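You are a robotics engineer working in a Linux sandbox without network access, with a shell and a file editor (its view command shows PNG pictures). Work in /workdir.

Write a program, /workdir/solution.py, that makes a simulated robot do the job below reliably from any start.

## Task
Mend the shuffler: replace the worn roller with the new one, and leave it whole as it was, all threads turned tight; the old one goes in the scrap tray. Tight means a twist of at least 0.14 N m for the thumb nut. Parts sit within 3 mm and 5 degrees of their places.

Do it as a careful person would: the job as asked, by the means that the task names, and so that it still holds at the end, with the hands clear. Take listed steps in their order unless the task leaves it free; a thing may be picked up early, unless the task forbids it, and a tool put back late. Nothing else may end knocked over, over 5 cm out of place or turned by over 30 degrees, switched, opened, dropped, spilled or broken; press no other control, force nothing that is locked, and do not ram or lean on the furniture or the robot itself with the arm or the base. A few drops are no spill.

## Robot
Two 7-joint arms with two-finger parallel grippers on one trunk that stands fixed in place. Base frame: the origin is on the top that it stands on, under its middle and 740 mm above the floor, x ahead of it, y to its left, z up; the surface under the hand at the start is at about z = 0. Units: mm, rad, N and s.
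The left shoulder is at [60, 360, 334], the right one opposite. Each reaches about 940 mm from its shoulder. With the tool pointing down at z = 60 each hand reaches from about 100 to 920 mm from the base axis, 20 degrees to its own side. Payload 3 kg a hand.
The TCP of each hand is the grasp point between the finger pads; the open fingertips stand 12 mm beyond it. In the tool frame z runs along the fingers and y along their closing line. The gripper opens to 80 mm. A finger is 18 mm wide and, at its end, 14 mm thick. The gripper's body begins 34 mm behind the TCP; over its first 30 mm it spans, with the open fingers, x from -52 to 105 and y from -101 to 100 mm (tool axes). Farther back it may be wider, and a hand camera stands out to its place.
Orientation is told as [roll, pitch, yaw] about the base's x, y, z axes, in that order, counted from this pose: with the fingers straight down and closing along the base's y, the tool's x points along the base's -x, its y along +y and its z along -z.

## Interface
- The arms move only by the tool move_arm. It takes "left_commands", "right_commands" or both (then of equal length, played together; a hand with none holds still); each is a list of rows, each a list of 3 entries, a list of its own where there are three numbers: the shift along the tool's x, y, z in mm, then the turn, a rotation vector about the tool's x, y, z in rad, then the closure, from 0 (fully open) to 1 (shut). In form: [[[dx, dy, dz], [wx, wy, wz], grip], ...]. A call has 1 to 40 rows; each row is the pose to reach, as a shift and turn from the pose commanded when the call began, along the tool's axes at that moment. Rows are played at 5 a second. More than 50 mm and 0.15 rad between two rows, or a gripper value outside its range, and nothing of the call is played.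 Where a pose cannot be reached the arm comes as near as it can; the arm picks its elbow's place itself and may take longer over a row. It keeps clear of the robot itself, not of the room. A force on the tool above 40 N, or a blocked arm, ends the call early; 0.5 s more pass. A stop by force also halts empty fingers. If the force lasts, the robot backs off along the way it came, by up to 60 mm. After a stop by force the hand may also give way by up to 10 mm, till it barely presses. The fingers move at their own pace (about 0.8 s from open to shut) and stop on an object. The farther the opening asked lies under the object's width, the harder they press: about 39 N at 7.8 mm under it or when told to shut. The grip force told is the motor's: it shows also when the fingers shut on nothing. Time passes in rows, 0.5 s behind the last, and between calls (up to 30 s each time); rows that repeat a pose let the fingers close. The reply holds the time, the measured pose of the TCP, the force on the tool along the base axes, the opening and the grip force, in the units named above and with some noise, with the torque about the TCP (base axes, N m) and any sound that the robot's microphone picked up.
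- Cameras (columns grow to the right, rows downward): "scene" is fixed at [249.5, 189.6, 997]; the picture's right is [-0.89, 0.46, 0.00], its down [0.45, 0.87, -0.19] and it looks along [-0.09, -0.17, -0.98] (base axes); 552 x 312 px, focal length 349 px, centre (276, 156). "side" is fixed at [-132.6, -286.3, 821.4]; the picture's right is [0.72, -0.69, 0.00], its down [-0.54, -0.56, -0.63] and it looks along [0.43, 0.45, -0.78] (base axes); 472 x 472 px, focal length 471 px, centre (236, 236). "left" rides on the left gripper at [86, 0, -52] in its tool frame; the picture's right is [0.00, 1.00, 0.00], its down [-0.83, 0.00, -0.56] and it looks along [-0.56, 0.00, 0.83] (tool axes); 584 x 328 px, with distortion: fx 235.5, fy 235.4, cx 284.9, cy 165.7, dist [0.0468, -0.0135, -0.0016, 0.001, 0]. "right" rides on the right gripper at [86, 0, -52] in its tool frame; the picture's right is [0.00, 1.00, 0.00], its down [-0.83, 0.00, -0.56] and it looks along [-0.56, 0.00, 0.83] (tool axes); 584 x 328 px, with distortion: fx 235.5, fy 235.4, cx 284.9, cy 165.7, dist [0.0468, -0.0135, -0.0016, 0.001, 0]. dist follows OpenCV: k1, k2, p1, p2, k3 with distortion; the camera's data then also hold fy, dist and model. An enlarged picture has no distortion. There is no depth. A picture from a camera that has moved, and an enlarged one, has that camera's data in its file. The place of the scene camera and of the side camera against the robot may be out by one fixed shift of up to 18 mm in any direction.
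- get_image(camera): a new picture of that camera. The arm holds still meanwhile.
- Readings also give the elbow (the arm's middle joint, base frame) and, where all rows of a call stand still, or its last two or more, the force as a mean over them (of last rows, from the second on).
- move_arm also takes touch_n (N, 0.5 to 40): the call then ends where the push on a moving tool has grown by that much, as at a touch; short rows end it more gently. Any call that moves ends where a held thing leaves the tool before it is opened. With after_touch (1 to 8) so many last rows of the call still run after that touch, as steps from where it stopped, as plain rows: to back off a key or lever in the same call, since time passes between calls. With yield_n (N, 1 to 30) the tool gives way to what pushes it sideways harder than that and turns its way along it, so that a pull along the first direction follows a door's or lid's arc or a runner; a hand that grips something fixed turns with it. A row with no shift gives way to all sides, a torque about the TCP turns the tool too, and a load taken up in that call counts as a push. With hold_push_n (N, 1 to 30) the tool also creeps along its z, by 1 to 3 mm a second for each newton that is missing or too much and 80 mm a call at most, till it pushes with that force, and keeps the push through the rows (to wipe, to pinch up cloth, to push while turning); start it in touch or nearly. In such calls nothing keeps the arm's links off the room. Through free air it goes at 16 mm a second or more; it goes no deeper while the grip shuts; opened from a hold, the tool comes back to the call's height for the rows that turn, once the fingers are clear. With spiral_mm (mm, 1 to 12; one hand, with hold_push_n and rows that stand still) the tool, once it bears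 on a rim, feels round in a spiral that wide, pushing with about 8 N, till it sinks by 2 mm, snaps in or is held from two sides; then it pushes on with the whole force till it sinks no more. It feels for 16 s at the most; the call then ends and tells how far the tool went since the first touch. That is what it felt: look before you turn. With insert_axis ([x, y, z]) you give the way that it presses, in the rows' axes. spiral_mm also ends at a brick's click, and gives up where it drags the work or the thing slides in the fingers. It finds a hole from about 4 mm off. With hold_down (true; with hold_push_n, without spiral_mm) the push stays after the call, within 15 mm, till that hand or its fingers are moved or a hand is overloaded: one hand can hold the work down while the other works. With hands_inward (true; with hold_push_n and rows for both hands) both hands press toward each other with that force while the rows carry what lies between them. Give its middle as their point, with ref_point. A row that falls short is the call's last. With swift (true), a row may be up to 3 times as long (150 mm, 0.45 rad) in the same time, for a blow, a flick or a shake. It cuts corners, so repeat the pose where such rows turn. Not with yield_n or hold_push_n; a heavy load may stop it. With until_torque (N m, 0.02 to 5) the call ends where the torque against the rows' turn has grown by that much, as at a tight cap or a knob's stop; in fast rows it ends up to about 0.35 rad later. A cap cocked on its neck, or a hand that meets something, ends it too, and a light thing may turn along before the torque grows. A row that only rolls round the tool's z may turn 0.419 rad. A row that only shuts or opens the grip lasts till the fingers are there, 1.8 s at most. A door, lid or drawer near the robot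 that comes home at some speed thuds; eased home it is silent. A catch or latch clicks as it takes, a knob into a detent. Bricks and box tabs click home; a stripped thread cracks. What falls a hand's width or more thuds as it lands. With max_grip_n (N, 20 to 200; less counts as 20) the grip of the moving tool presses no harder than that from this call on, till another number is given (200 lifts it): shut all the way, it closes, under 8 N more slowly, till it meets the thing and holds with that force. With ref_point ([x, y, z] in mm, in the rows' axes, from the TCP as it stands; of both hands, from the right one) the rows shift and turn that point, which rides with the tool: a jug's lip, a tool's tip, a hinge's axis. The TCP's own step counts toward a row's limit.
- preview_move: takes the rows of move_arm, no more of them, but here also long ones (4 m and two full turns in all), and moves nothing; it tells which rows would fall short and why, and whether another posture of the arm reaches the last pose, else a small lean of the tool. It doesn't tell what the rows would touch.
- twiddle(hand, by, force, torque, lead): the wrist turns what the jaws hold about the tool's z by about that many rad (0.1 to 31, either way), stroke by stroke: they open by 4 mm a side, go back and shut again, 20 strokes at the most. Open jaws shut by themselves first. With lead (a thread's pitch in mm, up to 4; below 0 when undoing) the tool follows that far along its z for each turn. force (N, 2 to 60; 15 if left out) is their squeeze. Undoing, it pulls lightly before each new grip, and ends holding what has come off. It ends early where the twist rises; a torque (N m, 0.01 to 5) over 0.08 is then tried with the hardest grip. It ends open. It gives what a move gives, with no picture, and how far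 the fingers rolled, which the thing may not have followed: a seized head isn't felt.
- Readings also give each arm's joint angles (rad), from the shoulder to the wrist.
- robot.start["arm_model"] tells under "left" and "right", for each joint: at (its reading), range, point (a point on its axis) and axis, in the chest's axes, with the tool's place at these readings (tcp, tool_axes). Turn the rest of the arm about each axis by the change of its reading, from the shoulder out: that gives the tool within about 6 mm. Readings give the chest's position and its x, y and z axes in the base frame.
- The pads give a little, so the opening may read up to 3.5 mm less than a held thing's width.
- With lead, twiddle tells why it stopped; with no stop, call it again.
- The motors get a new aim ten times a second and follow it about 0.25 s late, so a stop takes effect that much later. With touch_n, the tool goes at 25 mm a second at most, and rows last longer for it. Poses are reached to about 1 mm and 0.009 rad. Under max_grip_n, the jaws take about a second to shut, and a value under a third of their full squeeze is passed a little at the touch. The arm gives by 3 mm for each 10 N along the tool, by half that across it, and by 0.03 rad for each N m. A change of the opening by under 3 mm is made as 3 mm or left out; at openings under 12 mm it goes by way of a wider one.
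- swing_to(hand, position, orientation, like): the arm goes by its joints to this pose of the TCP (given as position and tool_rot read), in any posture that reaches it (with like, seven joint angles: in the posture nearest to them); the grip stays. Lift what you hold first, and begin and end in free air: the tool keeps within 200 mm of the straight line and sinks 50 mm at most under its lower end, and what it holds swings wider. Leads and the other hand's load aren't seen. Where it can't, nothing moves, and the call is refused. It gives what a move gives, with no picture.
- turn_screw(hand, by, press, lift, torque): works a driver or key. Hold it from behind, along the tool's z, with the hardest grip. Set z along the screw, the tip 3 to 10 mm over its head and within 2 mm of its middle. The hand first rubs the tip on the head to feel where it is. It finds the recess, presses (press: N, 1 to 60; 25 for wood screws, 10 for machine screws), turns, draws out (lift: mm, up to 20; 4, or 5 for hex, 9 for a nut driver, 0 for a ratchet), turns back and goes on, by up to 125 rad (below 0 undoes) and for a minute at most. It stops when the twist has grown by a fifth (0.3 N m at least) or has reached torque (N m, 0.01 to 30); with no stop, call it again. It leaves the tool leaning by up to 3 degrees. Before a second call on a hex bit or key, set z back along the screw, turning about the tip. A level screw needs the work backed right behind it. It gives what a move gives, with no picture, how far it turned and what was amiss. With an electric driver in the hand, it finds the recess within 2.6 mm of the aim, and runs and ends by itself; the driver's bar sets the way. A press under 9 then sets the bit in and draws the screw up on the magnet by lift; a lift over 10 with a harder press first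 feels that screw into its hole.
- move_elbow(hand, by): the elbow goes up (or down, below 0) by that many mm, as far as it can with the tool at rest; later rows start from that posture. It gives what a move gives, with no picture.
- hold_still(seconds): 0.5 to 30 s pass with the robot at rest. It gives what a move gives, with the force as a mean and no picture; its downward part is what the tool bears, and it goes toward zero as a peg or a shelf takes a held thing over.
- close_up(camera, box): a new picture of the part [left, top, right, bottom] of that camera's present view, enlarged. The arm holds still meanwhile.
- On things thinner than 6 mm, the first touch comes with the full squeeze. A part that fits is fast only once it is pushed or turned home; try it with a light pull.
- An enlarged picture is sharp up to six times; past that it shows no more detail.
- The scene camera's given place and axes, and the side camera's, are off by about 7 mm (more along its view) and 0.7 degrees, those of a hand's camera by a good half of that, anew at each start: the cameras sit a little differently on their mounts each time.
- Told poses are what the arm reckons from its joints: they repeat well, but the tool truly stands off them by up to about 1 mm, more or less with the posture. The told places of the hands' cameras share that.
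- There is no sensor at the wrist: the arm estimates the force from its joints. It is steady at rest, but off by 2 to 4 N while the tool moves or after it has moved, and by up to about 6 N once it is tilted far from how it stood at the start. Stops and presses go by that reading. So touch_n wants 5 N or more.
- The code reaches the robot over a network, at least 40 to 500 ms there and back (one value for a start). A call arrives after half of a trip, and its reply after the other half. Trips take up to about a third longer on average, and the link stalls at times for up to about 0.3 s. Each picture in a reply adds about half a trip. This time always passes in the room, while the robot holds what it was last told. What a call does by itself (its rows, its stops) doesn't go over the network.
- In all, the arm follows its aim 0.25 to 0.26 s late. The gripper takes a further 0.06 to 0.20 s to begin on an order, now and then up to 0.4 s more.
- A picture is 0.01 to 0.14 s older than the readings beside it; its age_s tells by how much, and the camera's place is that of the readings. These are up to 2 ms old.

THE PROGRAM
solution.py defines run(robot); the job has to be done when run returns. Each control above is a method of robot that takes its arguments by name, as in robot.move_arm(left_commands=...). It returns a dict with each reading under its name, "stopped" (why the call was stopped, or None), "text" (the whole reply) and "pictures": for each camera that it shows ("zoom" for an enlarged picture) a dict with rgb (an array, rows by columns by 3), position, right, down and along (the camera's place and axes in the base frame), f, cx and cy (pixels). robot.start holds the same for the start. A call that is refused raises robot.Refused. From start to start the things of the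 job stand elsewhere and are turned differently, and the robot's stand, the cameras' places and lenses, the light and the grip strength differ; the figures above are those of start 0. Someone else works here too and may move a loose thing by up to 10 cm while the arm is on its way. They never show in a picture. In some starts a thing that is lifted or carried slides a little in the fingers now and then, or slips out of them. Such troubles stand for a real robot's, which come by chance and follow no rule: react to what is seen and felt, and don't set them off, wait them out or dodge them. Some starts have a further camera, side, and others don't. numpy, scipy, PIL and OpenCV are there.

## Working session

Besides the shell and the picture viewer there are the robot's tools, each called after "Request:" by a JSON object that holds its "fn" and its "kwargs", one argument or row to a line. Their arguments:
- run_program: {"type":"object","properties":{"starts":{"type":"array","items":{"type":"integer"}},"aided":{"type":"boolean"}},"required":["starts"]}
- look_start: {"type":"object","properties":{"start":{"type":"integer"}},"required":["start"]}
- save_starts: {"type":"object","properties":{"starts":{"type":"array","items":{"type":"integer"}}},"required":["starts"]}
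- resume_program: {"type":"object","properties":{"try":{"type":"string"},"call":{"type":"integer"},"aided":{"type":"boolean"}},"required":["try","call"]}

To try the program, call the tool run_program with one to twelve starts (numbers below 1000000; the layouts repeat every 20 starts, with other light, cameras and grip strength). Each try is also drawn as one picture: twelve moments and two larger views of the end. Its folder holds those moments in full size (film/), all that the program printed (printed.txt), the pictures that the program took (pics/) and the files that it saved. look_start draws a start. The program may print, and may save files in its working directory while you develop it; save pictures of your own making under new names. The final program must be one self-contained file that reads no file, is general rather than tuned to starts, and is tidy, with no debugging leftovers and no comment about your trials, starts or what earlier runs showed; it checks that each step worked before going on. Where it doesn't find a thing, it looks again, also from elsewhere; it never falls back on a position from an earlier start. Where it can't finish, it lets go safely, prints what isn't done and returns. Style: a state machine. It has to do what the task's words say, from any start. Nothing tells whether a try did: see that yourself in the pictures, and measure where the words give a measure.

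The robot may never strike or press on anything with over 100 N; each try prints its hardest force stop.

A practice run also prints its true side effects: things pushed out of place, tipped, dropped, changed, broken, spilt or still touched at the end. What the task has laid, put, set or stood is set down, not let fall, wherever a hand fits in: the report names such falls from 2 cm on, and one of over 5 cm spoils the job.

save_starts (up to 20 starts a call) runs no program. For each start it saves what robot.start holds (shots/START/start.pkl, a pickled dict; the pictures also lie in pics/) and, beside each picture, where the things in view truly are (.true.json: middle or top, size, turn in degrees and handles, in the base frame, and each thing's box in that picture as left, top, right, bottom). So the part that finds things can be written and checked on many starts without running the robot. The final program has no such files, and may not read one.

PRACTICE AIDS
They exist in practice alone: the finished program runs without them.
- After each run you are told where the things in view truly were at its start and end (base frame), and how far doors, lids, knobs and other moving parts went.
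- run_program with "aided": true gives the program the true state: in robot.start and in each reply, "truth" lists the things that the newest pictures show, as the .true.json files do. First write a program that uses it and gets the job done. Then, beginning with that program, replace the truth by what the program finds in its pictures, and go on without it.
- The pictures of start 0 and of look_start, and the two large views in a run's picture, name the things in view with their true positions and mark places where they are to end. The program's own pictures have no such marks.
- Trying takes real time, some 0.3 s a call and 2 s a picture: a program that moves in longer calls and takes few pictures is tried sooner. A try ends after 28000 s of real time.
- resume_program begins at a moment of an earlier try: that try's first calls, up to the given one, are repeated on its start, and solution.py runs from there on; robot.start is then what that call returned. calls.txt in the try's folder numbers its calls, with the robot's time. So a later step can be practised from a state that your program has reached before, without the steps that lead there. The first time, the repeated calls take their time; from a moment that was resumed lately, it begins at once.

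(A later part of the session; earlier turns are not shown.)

```bash
cd /workdir && wc -l src/*.py dev.py && cat mk.sh ed.py && cat src/a_model.py src/b_vision.py
```

```text
  279 src/a_model.py
  289 src/b_vision.py
  133 src/c_arm.py
  420 src/d_world.py
  217 src/e_hands.py
  417 src/f_job.py
  163 dev.py
 1918 total
#!/bin/bash
cd /workdir; cat src/*.py > final.py; python3 -m pyflakes final.py 2>/dev/null
if [ "$1" = final ]; then cp final.py solution.py; else cat final.py dev.py $1 > solution.py; fi
python3 -c "import ast;ast.parse(open('solution.py').read())"; wc -l final.py
A,B,C,D,E,F=['/workdir/src/'+x for x in ('a_model.py','b_vision.py','c_arm.py','d_world.py','e_hands.py','f_job.py')]
def sub(f, a, b):
    s=open(f).read(); assert s.count(a)==1,(f,a,s.count(a)); open(f,'w').write(s.replace(a,b))
def rep(f, start, end, new):
    s=open(f).read(); a=s.index(start); b=s.index(end,a) if end else len(s); open(f,'w').write(s[:a]+new+s[b:])
"""Mend the card shuffler: swap its worn roller for the new one.

The right arm does the work. Every part is found by colour and then measured by fitting the
edges of a simple solid model to pictures of the hand camera. Units: mm, rad, N.
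"""
import collections
import contextlib
import copy
import enum
import itertools

import cv2
import numpy as np
from scipy.ndimage import maximum_filter1d
from scipy.spatial.transform import Rotation

X, Y, Z = np.eye(3)
SIDES = (-1, 1)


# ---------------------------------------------------------------- poses (4 x 4 matrices)

def pose(place=(0, 0, 0), turn=(0, 0, 0)):
    T = np.eye(4)
    T[:3, :3] = Rotation.from_rotvec(np.array(turn, float)).as_matrix()
    T[:3, 3] = place
    return T


def upright(x, y, z=0.0, yaw=0.0):
    return pose((x, y, z), yaw * Z)


def inverse(T):
    inv = np.eye(4)
    inv[:3, :3] = T[:3, :3].T
    inv[:3, 3] = -T[:3, :3].T @ T[:3, 3]
    return inv


def apply(T, points):
    return np.asarray(points, float) @ T[:3, :3].T + T[:3, 3]


def shifted(T, by):
    return pose(by) @ T


def twist_of(T):
    return np.r_[T[:3, 3], Rotation.from_matrix(T[:3, :3]).as_rotvec()]


def yaw_of(T):
    return np.arctan2(T[1, 0], T[0, 0])


def levelled(T, axis):
    """The pose turned round this axis of its own until its x is level."""
    return T @ pose(turn=-np.arctan(T[2, 0] / (T[2, :3] @ np.cross(axis, X) + 1e-9)) * axis)


def wrap(angle):
    return (angle + np.pi) % (2 * np.pi) - np.pi


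def length(v):
    return np.linalg.norm(v, axis=-1)


def unit(v):
    return v / np.maximum(length(v), 1e-9)[..., None]


# ---------------------------------------------------------------- solids

class Box:
    """A box along its part's axes, or along those of a frame within the part."""

    def __init__(self, colour, x, y, z, frame=np.eye(4), fillet=0.0):
        span = np.sort(np.array([x, y, z], float))
        self.colour, self.fillet = colour, fillet
        self.half = (span[:, 1] - span[:, 0]) / 2
        self.frame = frame @ pose(span.mean(axis=1))

    def slab(self, eye, rays, axis):
        along = np.where(np.abs(rays[:, axis]) < 1e-9, 1e-9, rays[:, axis])
        middle, half = -eye[axis] / along, self.half[axis] / np.abs(along)
        return middle - half, middle + half

    def hit(self, eye, rays):
        near, far = zip(*(self.slab(eye, rays, axis) for axis in range(3)))
        near, far = np.max(near, axis=0), np.min(far, axis=0)
        return np.where((near <= far) & (near > 0), near, np.inf)

    def distance(self, points):
        out = np.abs(points) - self.half
        return length(np.maximum(out, 0)) + np.minimum(out.max(axis=-1), 0)

    def inset(self, normals):
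        """How far the rounded edges fall short of sharp ones in these directions."""
        return self.fillet * (np.abs(normals).sum(axis=1) - 1)

    def lines(self, eye):
        for axis, sign in itertools.product(range(3), itertools.product((-1, 1), repeat=2)):
            corner = self.half * np.insert(sign, axis, 0)
            yield corner, np.eye(3)[axis], self.half[axis]

    def outline(self, eye, step):
        """Points on the edges, and the edges' directions there."""
        points, tangents = [], []
        for middle, along, half in self.lines(eye):
            count = int(2 * half / step) + 1
            points.append(middle + np.outer((np.arange(count) + 0.5) / count * 2 - 1, along * half))
            tangents.append(np.tile(along, (count, 1)))
        return np.vstack(points), np.vstack(tangents)


class Cylinder(Box):
    """A cylinder along z, or along the z of a frame within the part."""

    def __init__(self, colour, radius, z, frame=np.eye(4), fillet=0.0):
        super().__init__(colour, (-radius, radius), (-radius, radius), z, frame, fillet)
        self.radius = radius

    def hit(self, eye, rays):
        square = np.maximum((rays[:, :2] ** 2).sum(axis=1), 1e-12)
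        middle = -(rays[:, :2] @ eye[:2]) / square
        inside = middle ** 2 - (eye[:2] @ eye[:2] - self.radius ** 2) / square
        half = np.sqrt(np.maximum(inside, 0))
        near, far = self.slab(eye, rays, 2)
        near, far = np.maximum(near, middle - half), np.minimum(far, middle + half)
        return np.where((inside > 0) & (near <= far) & (near > 0), near, np.inf)

    def distance(self, points):
        out = np.stack([length(points[..., :2]) - self.radius, np.abs(points[..., 2]) - self.half[2]], -1)
        return length(np.maximum(out, 0)) + np.minimum(out.max(axis=-1), 0)

    def inset(self, normals):
        return self.fillet * (length(normals[:, :2]) + np.abs(normals[:, 2]) - 1)

    def lines(self, eye):
        spread = np.arccos(self.radius / max(length(eye[:2]), self.radius))
        for angle in np.arctan2(eye[1], eye[0]) + np.array([-spread, spread]):
            yield self.radius * np.array([np.cos(angle), np.sin(angle), 0]), Z, self.half[2]

    def outline(self, eye, step):
        points, tangents = super().outline(eye, step)
        angles = np.linspace(0, 2 * np.pi, max(8, int(2 * np.pi * self.radius / step)), endpoint=False)
        ring = np.c_[np.cos(angles), np.sin(angles), 0 * angles]
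        rims = [self.radius * ring + end * self.half[2] * Z for end in (-1, 1)]
        return np.vstack([points] + rims), np.vstack([tangents] + 2 * [np.cross(Z, ring)])


def cast(parts, eye, rays):
    """For rays from the eye: the depth of the first hit among (solids, pose) parts, and the solid hit."""
    depth, hits = np.full(len(rays), np.inf), np.full(len(rays), None)
    for solids, T in parts:
        for solid in solids:
            inv = inverse(T @ solid.frame)
            reach = solid.hit(apply(inv, eye), rays @ inv[:3, :3].T)
            hits[reach < depth] = solid
            depth = np.minimum(depth, reach)
    return depth, hits


def heights(parts, points):
    """How high the parts, or else the table, reach at these points."""
    eye = 1e6 * Z
    return eye[2] * (1 - np.minimum(cast(parts, eye, points * (1, 1, 0) - eye)[0], 1))


def colours_of(hits):
    return np.array([solid.colour if solid else "table" for solid in hits])


def placed(solids, T, colour=None):
    """Copies of the solids at this pose, in another colour if one is given."""
    copies = [copy.copy(solid) for solid in solids]
    for solid in copies:
        solid.frame, solid.colour = T @ solid.frame, colour or solid.colour
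    return copies


def grown(solids, by):
    """Boxes round the solids, larger by this much on every side."""
    return [Box("plain", *np.outer(solid.half + by, SIDES), solid.frame) for solid in solids]


def edge_points(solids, step):
    return np.vstack([apply(solid.frame, solid.outline(1e3 * X, step)[0]) for solid in solids])


def top_view(solids, step, border=0.0):
    """A grid of the points that show from above, with their colours."""
    corners = edge_points(solids, 10)
    low, high = corners.min(axis=0) - border, corners.max(axis=0) + border
    axes = [(low[k] + high[k]) / 2 + step * np.arange(-n, n + 1)
            for k, n in enumerate(((high - low)[:2] / step / 2).astype(int))]
    grid = np.array([(x, y, 0.0) for x in axes[0] for y in axes[1]])
    eye = (low + high) / 2 + 1e5 * Z
    depth, hits = cast([(solids, np.eye(4))], eye, grid - eye)
    return eye + (grid - eye) * np.minimum(depth, 1)[:, None], colours_of(hits)


def gap(solids, points):
    """The least distance of the points from the solids."""
    return min(solid.distance(apply(inverse(solid.frame), points)).min(initial=1e3) for solid in solids)


# ---------------------------------------------------------------- the parts

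STUD_Y, STUD_TOP, SEAT_Z, PLATE = 58.0, 90.5, 75.0, 4.0
SLOT_X, SLOT_Z, REST_Z = 24.5, 68.6, 19.0
ROLLER_RADIUS, AXLE_HALF = 11.0, 34.0
NUT_HEAD, NUT_HEIGHT = 18.1, 23.8
WALL_X, WALL_TOP = -53.1, 29.4
TRAY_FLOOR = 4.0
ALONG_Y = pose(turn=np.pi / 2 * X)

# The shuffler's origin is on the table, midway between the studs; its x points to the card bin.
# Solids of the colour "plain" hide what is behind them and are kept clear of, but are not measured.
SHUFFLER = [
    Box("black", (-62.7, 66.7), (-67.6, 67.6), (0, 55), fillet=4.3),
    Box("steel", (-53.1, 54.9), (-22.05, 22.05), (54, 55.1)),
    Box("plain", (66.7, 157), (-68, 68), (0, 15.5)),
    Box("green", (66.7, 148.7), (-59.9, 59.9), (15.5, 16.5)),
    Box("plain", (148.7, 155), (-66, 66), (15, 62)),
    Box("plain", (66.7, 148.7), (59.9, 66), (15, 62)),
] + [Cylinder("black", 7.2, (55, SEAT_Z), pose(side * STUD_Y * Y), 0.7) for side in SIDES] + [
    Box("plain", (slot * SLOT_X - 8, slot * SLOT_X + 8), (side * 24, side * 37), (55, 75))
    for slot in SIDES for side in SIDES]

STUD = [Cylinder("steel", 3.05, (SEAT_Z - STUD_TOP, 0), fillet=1.0)]

FEEDER = [Box("red", x, (-22.7, 22.7), (0, PLATE), fillet=0.4) for x in ((-58.9, -36.3), (-13.5, 13.5), (36.3, 61))] + [
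    Box("red", (WALL_X - 5.8, WALL_X + 5.8), (-29.8, 29.8), (2, WALL_TOP), fillet=1.8),
] + [solid for side in SIDES for solid in (
    Box("red", (-58.9, 61), (side * 22.7, side * 41), (0, PLATE), fillet=0.4),
    Box("red", (-11.95, 11.95), (side * 41, side * 67.7), (0, PLATE), fillet=0.4),
    Box("red", (-51, 61), (side * 33, side * 36.9), (2, 11.4), fillet=0.7))]

NUT = [Cylinder("brass", 11.7, (12.4, NUT_HEIGHT), fillet=0.4), Cylinder("brass", 7.3, (0, 12.4))]
# On the feeder a nut's flanks mirror the red plate, so only its top is measured there.
SEATED_NUT = [Cylinder("brass", 11.55, (NUT_HEIGHT - 0.5, NUT_HEIGHT - 0.3)),
              Cylinder("plain", 11.4, (12.4, NUT_HEIGHT - 0.5)), Cylinder("plain", 7.3, (0, 12.4))]

ROLLER = [Cylinder("orange", ROLLER_RADIUS, (-19.85, 19.85), ALONG_Y, 0.5),
          Cylinder("plain", 7, (-22, 22), ALONG_Y), Cylinder("plain", 3, (-AXLE_HALF, AXLE_HALF), ALONG_Y)]
WORN_ROLLER = placed(ROLLER[:1], np.eye(4), "drab") + placed(ROLLER[1:], np.eye(4), "steel")
ANY_ROLLER = placed(ROLLER, np.eye(4), "plain")

REST = [Box("plain", (-25, 25), (-40, 40), (0, 4))] + [
    Box("plain", (side * 4, side * 11.5), (end * 24.5, end * 32.3), (4, 21)) for side in SIDES for end in SIDES]

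TRAY = [Box("blue", (-61, 61), (-46, 46), (0, TRAY_FLOOR))] + [solid for side in SIDES for solid in (
    Box("blue", (-61, 61), (side * 46, side * 48.5), (0, 24.5)),
    Box("blue", (side * 61, side * 63.5), (-46, 46), (0, 24.5)))]

LEAFLET = [Box("cream", (-210, 210), (0, 3), (0, 305), pose(-96 * Y, -0.52 * X)),
           Box("plain", (-205, 205), (-60, 96), (0, 50))]

# The left arm's base and the foot of the camera mast; the robot itself has the last word on them.
LEFT_BASE = np.array([60.0, 360.0])
STAND = [Cylinder("plain", 79, (0, 400), upright(*LEFT_BASE)), Box("plain", (-60, 62), (-30, 30), (0, 95))]
# The hand keeps short of the wall behind the table, and of the furniture beside it.
FAR_X, RIGHT_Y = 660, -620

HAND = [Box("plain", (-28, 28), (-102, 102), (-100, -34)),
        Box("plain", (-54, 0), (-40, 40), (-100, -42)),
        Box("plain", (28, 108), (-20, 20), (-100, -36)),
        Cylinder("plain", 50, (-170, -100)),
        Cylinder("plain", 70, (-270, -170))]


def fingers(width):
    """The two fingers at this opening, in the tool frame."""
    return [solid for side in SIDES for solid in (
        Box("plain", (-9, 9), (side * width / 2, side * (width / 2 + 14)), (-8, 11.5)),
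        Box("plain", (-11, 11), (side * (width / 2 + 4), side * (width / 2 + 26)), (-34, -8)))]


# ---------------------------------------------------------------- pictures

# hue (degrees): middle, full half-width, outer half-width; saturation: none below, full from
TINTS = {"red": (358, 10, 18, 0.22, 0.42), "orange": (27, 7, 12, 0.58, 0.72), "brass": (44, 8, 14, 0.28, 0.45),
         "blue": (215, 20, 35, 0.25, 0.45), "green": (140, 25, 45, 0.22, 0.42),
         "cream": (45, 20, 35, 0.06, 0.11), "drab": (30, 18, 35, 0.06, 0.11)}
# saturation: full up to, none from
PALE = {"cream": (0.28, 0.36), "drab": (0.34, 0.45)}
VIVID = set(TINTS) - set(PALE)


def ramp(value, low, high):
    return np.clip((value - low) / (high - low), 0, 1)


class Picture:
    """An undistorted picture with its camera. The mount corrects the camera's told pose; the screens are the
    parts that stand before it, as (solids, pose)."""

    def __init__(self, raw, gains, mount=np.eye(4), screens=()):
        self.screens = list(screens)
        self.told = np.eye(4)
        axes = np.array([raw["right"], raw["down"], raw["along"]], float).T
        self.told[:3, :3] = Rotation.from_matrix(axes).as_matrix()
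        self.told[:3, 3] = raw["position"]
        self.camera = self.told @ mount
        self.f, self.centre = raw["f"], np.array([raw["cx"], raw["cy"]]) - 0.5
        self.rgb = cv2.GaussianBlur((raw["rgb"] * gains / 255).astype(np.float32), (0, 0), 0.8)
        self.size = np.array(self.rgb.shape[1::-1])
        self.hsv = cv2.cvtColor(self.rgb, cv2.COLOR_RGB2HSV)
        self.tints = {}

    @property
    def eye(self):
        return self.camera[:3, 3]

    def tint(self, colour):
        """How much each pixel has this colour, from 0 to 1."""
        if colour not in self.tints:
            hue, saturation, value = np.moveaxis(self.hsv, 2, 0)
            middle, full, outer, low, high = TINTS[colour]
            share = ramp(np.abs((hue - middle + 180) % 360 - 180), outer, full) * ramp(saturation, low, high)
            if colour in PALE:
                share *= 1 - ramp(saturation, *PALE[colour])
            self.tints[colour] = (share * ramp(value, 0.04, 0.08)).astype(np.float32)
        return self.tints[colour]

    def patch(self, colour, points, radius):
        """How much of this colour there is on rings of this radius round the points."""
        pixels, depth = self.project(points)
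        ring = np.array([(np.cos(angle), np.sin(angle)) for angle in np.arange(8) * np.pi / 4])
        probes = pixels[:, None] + ring * (radius * self.f / depth)[:, None, None]
        columns, rows = np.moveaxis(np.clip(probes.round(), 0, self.size - 1).astype(int), 2, 0)
        return (self.tint(colour)[rows, columns] * self.shows(probes)).mean(axis=1)

    def project(self, points):
        seen = apply(inverse(self.camera), points)
        depth = np.maximum(seen[..., 2], 1e-3)
        return self.centre + self.f * seen[..., :2] / depth[..., None], depth

    def sights(self, pixels):
        """Rays in the camera's axes, of depth 1."""
        return np.c_[(pixels - self.centre) / self.f, np.ones(len(pixels))]

    def rays(self, pixels):
        return self.sights(pixels) @ self.camera[:3, :3].T

    def planes(self, pixels, normals):
        """Normals (camera axes) of the planes through the camera and edges with these pixel normals."""
        return unit(np.c_[normals, -(self.sights(pixels)[:, :2] * normals).sum(axis=1)])

    def on_level(self, pixels, z):
        rays = self.rays(pixels)
        return self.eye + rays * ((z - self.eye[2]) / np.minimum(rays[:, 2], -1e-3))[:, None]

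    def shows(self, pixels, margin=0):
        return np.all((pixels >= margin) & (pixels <= self.size - 1 - margin), axis=-1)


def white_balance(picture):
    """Gains that make the grey table neutral."""
    spots = np.array([(x, y, 0) for x in range(130, 420, 6) for y in range(-300, 400, 6)])
    pixels = picture.project(spots)[0]
    rgb = sample(picture.rgb, pixels[picture.shows(pixels)][None])[0] + 1e-3
    shares = rgb / rgb.mean(axis=1, keepdims=True)
    grey = np.median(shares, axis=0)
    for band in (0.1, 0.05, 0.03):
        near = np.abs(shares - grey).max(axis=1) < band
        if near.any():
            grey = np.median(shares[near], axis=0)
    return 1 / grey


def sample(image, pixels):
    pixels = pixels.astype(np.float32)
    return cv2.remap(image, pixels[..., 0], pixels[..., 1], cv2.INTER_LINEAR, borderMode=cv2.BORDER_REPLICATE)


# ---------------------------------------------------------------- measuring a part by its edges

SIDE_PX = 3.0
# The backgrounds against which the colours that have no tint stand out.
CONTRASTS = {"black": ("table", "green"), "steel": ("black", "drab", "red", "green", "blue")}


def expected_edges(picture, solids, T, others, step):
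    """Where the part should show a change of colour: points, outward normals (pixels) and both colours."""
    points, tangents, owners = [], [], []
    for solid in solids:
        if solid.colour != "plain":
            frame = T @ solid.frame
            on, along = solid.outline(apply(inverse(frame), picture.eye), step)
            points.append(apply(frame, on))
            tangents.append(along @ frame[:3, :3].T)
            owners += [solid] * len(on)
    points, tangents, owners = np.vstack(points), np.vstack(tangents), np.array(owners)
    pixels, depth = picture.project(points)
    run = picture.project(points + 0.1 * tangents)[0] - pixels
    keep = picture.shows(pixels, 2 * SIDE_PX) & (depth > 20) & (length(run) * depth / picture.f > 0.03)
    points, pixels, depth, owners = points[keep], pixels[keep], depth[keep], owners[keep]
    normals = unit(run[keep] @ np.array([[0, 1], [-1, 0]]))
    offsets = np.array([-1.5 * SIDE_PX, -0.3, 0.3, 1.5 * SIDE_PX])
    rays = picture.rays((pixels + offsets[:, None, None] * normals).reshape(-1, 2))
    reach, hits = cast([(solids, T), *others, *picture.screens], picture.eye, rays)
    reach, colours, hits = reach.reshape(4, -1), colours_of(hits).reshape(4, -1), hits.reshape(4, -1)
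    flip = hits[2] == owners
    reach, colours, hits = (np.where(flip, rows[::-1], rows) for rows in (reach, colours, hits))
    normals[flip] *= -1
    keep = ((hits[1] == owners) & (colours[0] == colours[1]) & (colours[2] != colours[1])
            & (colours[3] != colours[1]) & (reach[2] > depth - 1.5))
    keep &= np.array([inner in TINTS or (outer == further and outer in CONTRASTS.get(inner, ()))
                      for _, inner, outer, further in colours.T], bool)
    points, normals, owners = points[keep], normals[keep], owners[keep]
    outward = picture.planes(pixels[keep], normals) @ picture.camera[:3, :3].T
    for solid in solids:
        own = owners == solid
        points[own] -= outward[own] * solid.inset(outward[own] @ (T @ solid.frame)[:3, :3])[:, None]
    return points, normals, colours[1][keep], colours[2][keep]


def edge_marks(picture, solids, T, others, reach, step):
    """Seek each expected edge within reach (mm). A mark is a point of the part, the normal of the plane
    through the camera and the edge found (camera axes), and a weight that is 0 where none was found."""
    points, normals, inner, outer = expected_edges(picture, solids, T, others, step)
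    if not len(points):
        return np.zeros((0, 3)), np.zeros((0, 3)), np.zeros(0)
    pixels, depth = picture.project(points)
    span = np.maximum(reach * picture.f / depth, 2.0)
    side = int(2 * SIDE_PX)
    offsets = np.arange(-int(2 * span.max()) - side, int(2 * span.max()) + side + 1) / 2
    probes = pixels[:, None] + offsets[None, :, None] * normals[:, None]
    rgb = sample(picture.rgb, probes)
    light = rgb.mean(axis=2) + 0.04
    change = length(np.gradient(rgb, axis=1))
    likeness = np.zeros((len(points), len(offsets) - 2 * side))
    for colour, beyond in set(zip(inner, outer)):
        rows = (inner == colour) & (outer == beyond)
        if (colour, beyond) == ("brass", "green"):  # Brass mirrors the felt, but always with less blue.
            red, green, blue = np.moveaxis(np.log(rgb[rows] + 0.01), 2, 0)
            level = 1.5 * (red - blue)
            change[rows] = np.abs(np.gradient(level, axis=1))
        elif beyond in VIVID and (colour not in TINTS or colour == "drab"):
            level = -sample(picture.tint(beyond), probes[rows])
        elif colour in TINTS:
            level = sample(picture.tint(colour), probes[rows])
        else:
            level = np.log(light[rows]) * (2.5 if colour == "steel" else -2.5)
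        likeness[rows] = np.clip(level[:, :-2 * side] - level[:, 2 * side:], 0, 1)
    offsets, change = offsets[side:-side], change[:, side:-side]
    peaks = (change >= np.roll(change, 1, axis=1)) & (change >= np.roll(change, -1, axis=1))
    score = peaks * likeness * np.sqrt(change) * (1 - 0.4 * np.abs(offsets) / span[:, None])
    score[np.abs(offsets) > span[:, None]] = 0
    best = score[:, 1:-1].argmax(axis=1) + 1
    rows = np.arange(len(best))
    before, at, after = (change[rows, best + k] for k in (-1, 0, 1))
    fine = np.clip(0.25 * (before - after) / np.minimum(before - 2 * at + after, -1e-9), -0.25, 0.25)
    planes = picture.planes(pixels + (offsets[best] + fine)[:, None] * normals, normals)
    weights = (score[rows, best] > 0) * ramp(likeness[rows, best], 0.2, 0.6)
    return apply(inverse(T), points), planes, weights


FLAT = np.array([20, 20, 0.5, 0.002, 0.002, 0.5])
LOOSE = np.array([5, 5, 5, 0.12, 0.12, 0.12])
MOUNT_SPREAD = np.array([3.5, 3.5, 5.5, 0.005, 0.005, 0.005])
# How far edges are sought in the rounds of a fit: first near, then ever farther afield.
WIDENING = ((2, 1, 1), (6, 4, 2, 1, 1), (15, 10, 6, 4, 2, 1, 1))


def fit(pictures, solids, guess, spread, others, reaches, mount=None):
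    """Refine a part's pose; spread tells how far it may stray along and about each of its axes.
    With a mount given, the camera's mount is refined too. Gives the pose, the share of the expected
    edges that were found in place, and the mount."""
    T, share = guess, 0.0
    step = np.clip(sum(solid.half.sum() for solid in solids) / 150, 1.0, 2.5)
    firmness = 1 / np.r_[spread, MOUNT_SPREAD if mount is not None else np.full(6, 1e-6)] ** 2
    for reach in reaches:
        marks = [edge_marks(picture, solids, T, others, reach, step) for picture in pictures]
        weights = np.concatenate([mark[2] for mark in marks])
        if weights.sum() < 10:
            return T, 0.0, mount
        for _ in range(4):
            misses, slopes = [], []
            for picture, (points, planes, _) in zip(pictures, marks):
                view = inverse(picture.camera) @ T
                seen, normals = apply(view, points), planes @ view[:3, :3]
                misses.append((seen * planes).sum(axis=1))
                slopes.append(np.c_[normals, np.cross(points, normals), -planes, -np.cross(seen, planes)])
            misses, slopes = np.concatenate(misses), np.vstack(slopes)
            trust = weights / (1 + (misses / (0.3 * reach)) ** 2) ** 2
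            trust *= min(1, 60 * len(pictures) / trust.sum()) / 0.3 ** 2
            strayed = np.r_[twist_of(inverse(guess) @ T), np.zeros(6) if mount is None else twist_of(mount)]
            move = -np.linalg.solve(slopes.T @ (slopes * trust[:, None]) + np.diag(firmness),
                                    slopes.T @ (trust * misses) + firmness * strayed)
            T = T @ pose(move[:3], move[3:6])
            if mount is not None:
                mount = mount @ pose(move[6:9], move[9:])
                for picture in pictures:
                    picture.camera = picture.told @ mount
        share = np.mean((weights > 0.3) & (np.abs(misses) < 0.7 * reach))
    return T, share, mount


def best(trials, enough=np.inf):
    """The best of some (pose, score) trials, or the first that is good enough. Near ties go to the earlier."""
    winner = (None, -1.0)
    for trial in trials:
        if trial[1] > winner[1] + 0.02:
            winner = trial
        if winner[1] >= enough:
            break
    return winner


# ---------------------------------------------------------------- finding a part by its colours

def on_table(points):
    return (points[:, 0] > 40) & (points[:, 0] < 760) & (np.abs(points[:, 1]) < 580)


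def search(pictures, solids, key, others=(), level=0.0, yaws=np.arange(24) * np.pi / 12):
    """The flat pose at which the part's colours best match the pictures, and the match from 0 to 1.
    The key colour tells where to try; pixels that show one of the other parts are passed over."""
    size = np.ptp(edge_points(solids, 10), axis=0)[:2].max()
    points, colours = top_view(placed(solids, pose(level * Z)), size / 18, 0.15 * size)
    tints = [colour for colour in TINTS if np.sum(colours == colour) >= 4]
    tinted, rim = points[np.isin(colours, tints)], ~np.isin(colours, tints)
    points[rim, 2] = tinted[length(points[rim, None, :2] - tinted[:, :2]).argmin(axis=1), 2]
    anchor = points[colours == key].mean(axis=0)
    cell = 0.15 * np.ptp(points[colours == key], axis=0)[:2].min()

    seeds = []
    for picture in pictures:
        pixels = np.argwhere(picture.tint(key)[::2, ::2] > 0.5)[:, ::-1] * 2.0
        pixels = pixels[::len(pixels) // 5000 + 1]
        pixels = pixels[np.isinf(cast([*others, *picture.screens], picture.eye, picture.rays(pixels))[0])]
        seeds.append(picture.on_level(pixels, anchor[2]))
    seeds = np.vstack(seeds)
    cells = np.unique(np.round(seeds[on_table(seeds), :2] / cell), axis=0) * cell
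    if not len(cells):
        return None, 0.0

    def match(trials):
        cos, sin = np.cos(trials[:, 2:]), np.sin(trials[:, 2:])
        dx, dy = (points - anchor)[:, :2].T
        world = np.stack([trials[:, :1] + cos * dx - sin * dy, trials[:, 1:2] + sin * dx + cos * dy,
                          points[:, 2] + 0 * cos], axis=-1)
        views = [(picture, picture.project(world)[0]) for picture in pictures]
        shown, total = sum(picture.shows(seen) for picture, seen in views), 0
        for colour in tints:
            tint = sum(sample(picture.tint(colour), seen) * picture.shows(seen) for picture, seen in views)
            own = colours == colour
            total += tint[:, own].sum(axis=1) / np.maximum(shown[:, own].sum(axis=1), 0.7 * own.sum())
            total -= tint[:, ~own].sum(axis=1) / np.maximum(shown[:, ~own].sum(axis=1), 1)
        return total / len(tints)

    cells = cells[::len(cells) // 1000 + 1]
    trials = [np.c_[cells, np.full(len(cells), yaw)] for yaw in yaws]
    scores, trials = np.concatenate([match(batch) for batch in trials]), np.vstack(trials)
    moves = np.array(list(itertools.product((0, -1, 1), repeat=3))) * (cell, cell, np.pi / 16)
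    peaks = []
    for trial in trials[np.argsort(-scores)[:12]]:
        for scale in (1, 1, 0.5, 0.5, 0.25, 0.25, 0.12, 0.06):
            scores = match(trial + scale * moves)
            trial = trial + scale * moves[scores.argmax()]
        peaks.append((scores.max(), *trial))
    score, x, y, yaw = max(peaks)
    return upright(x, y, level, yaw) @ pose((-anchor[0], -anchor[1], 0)), score
```

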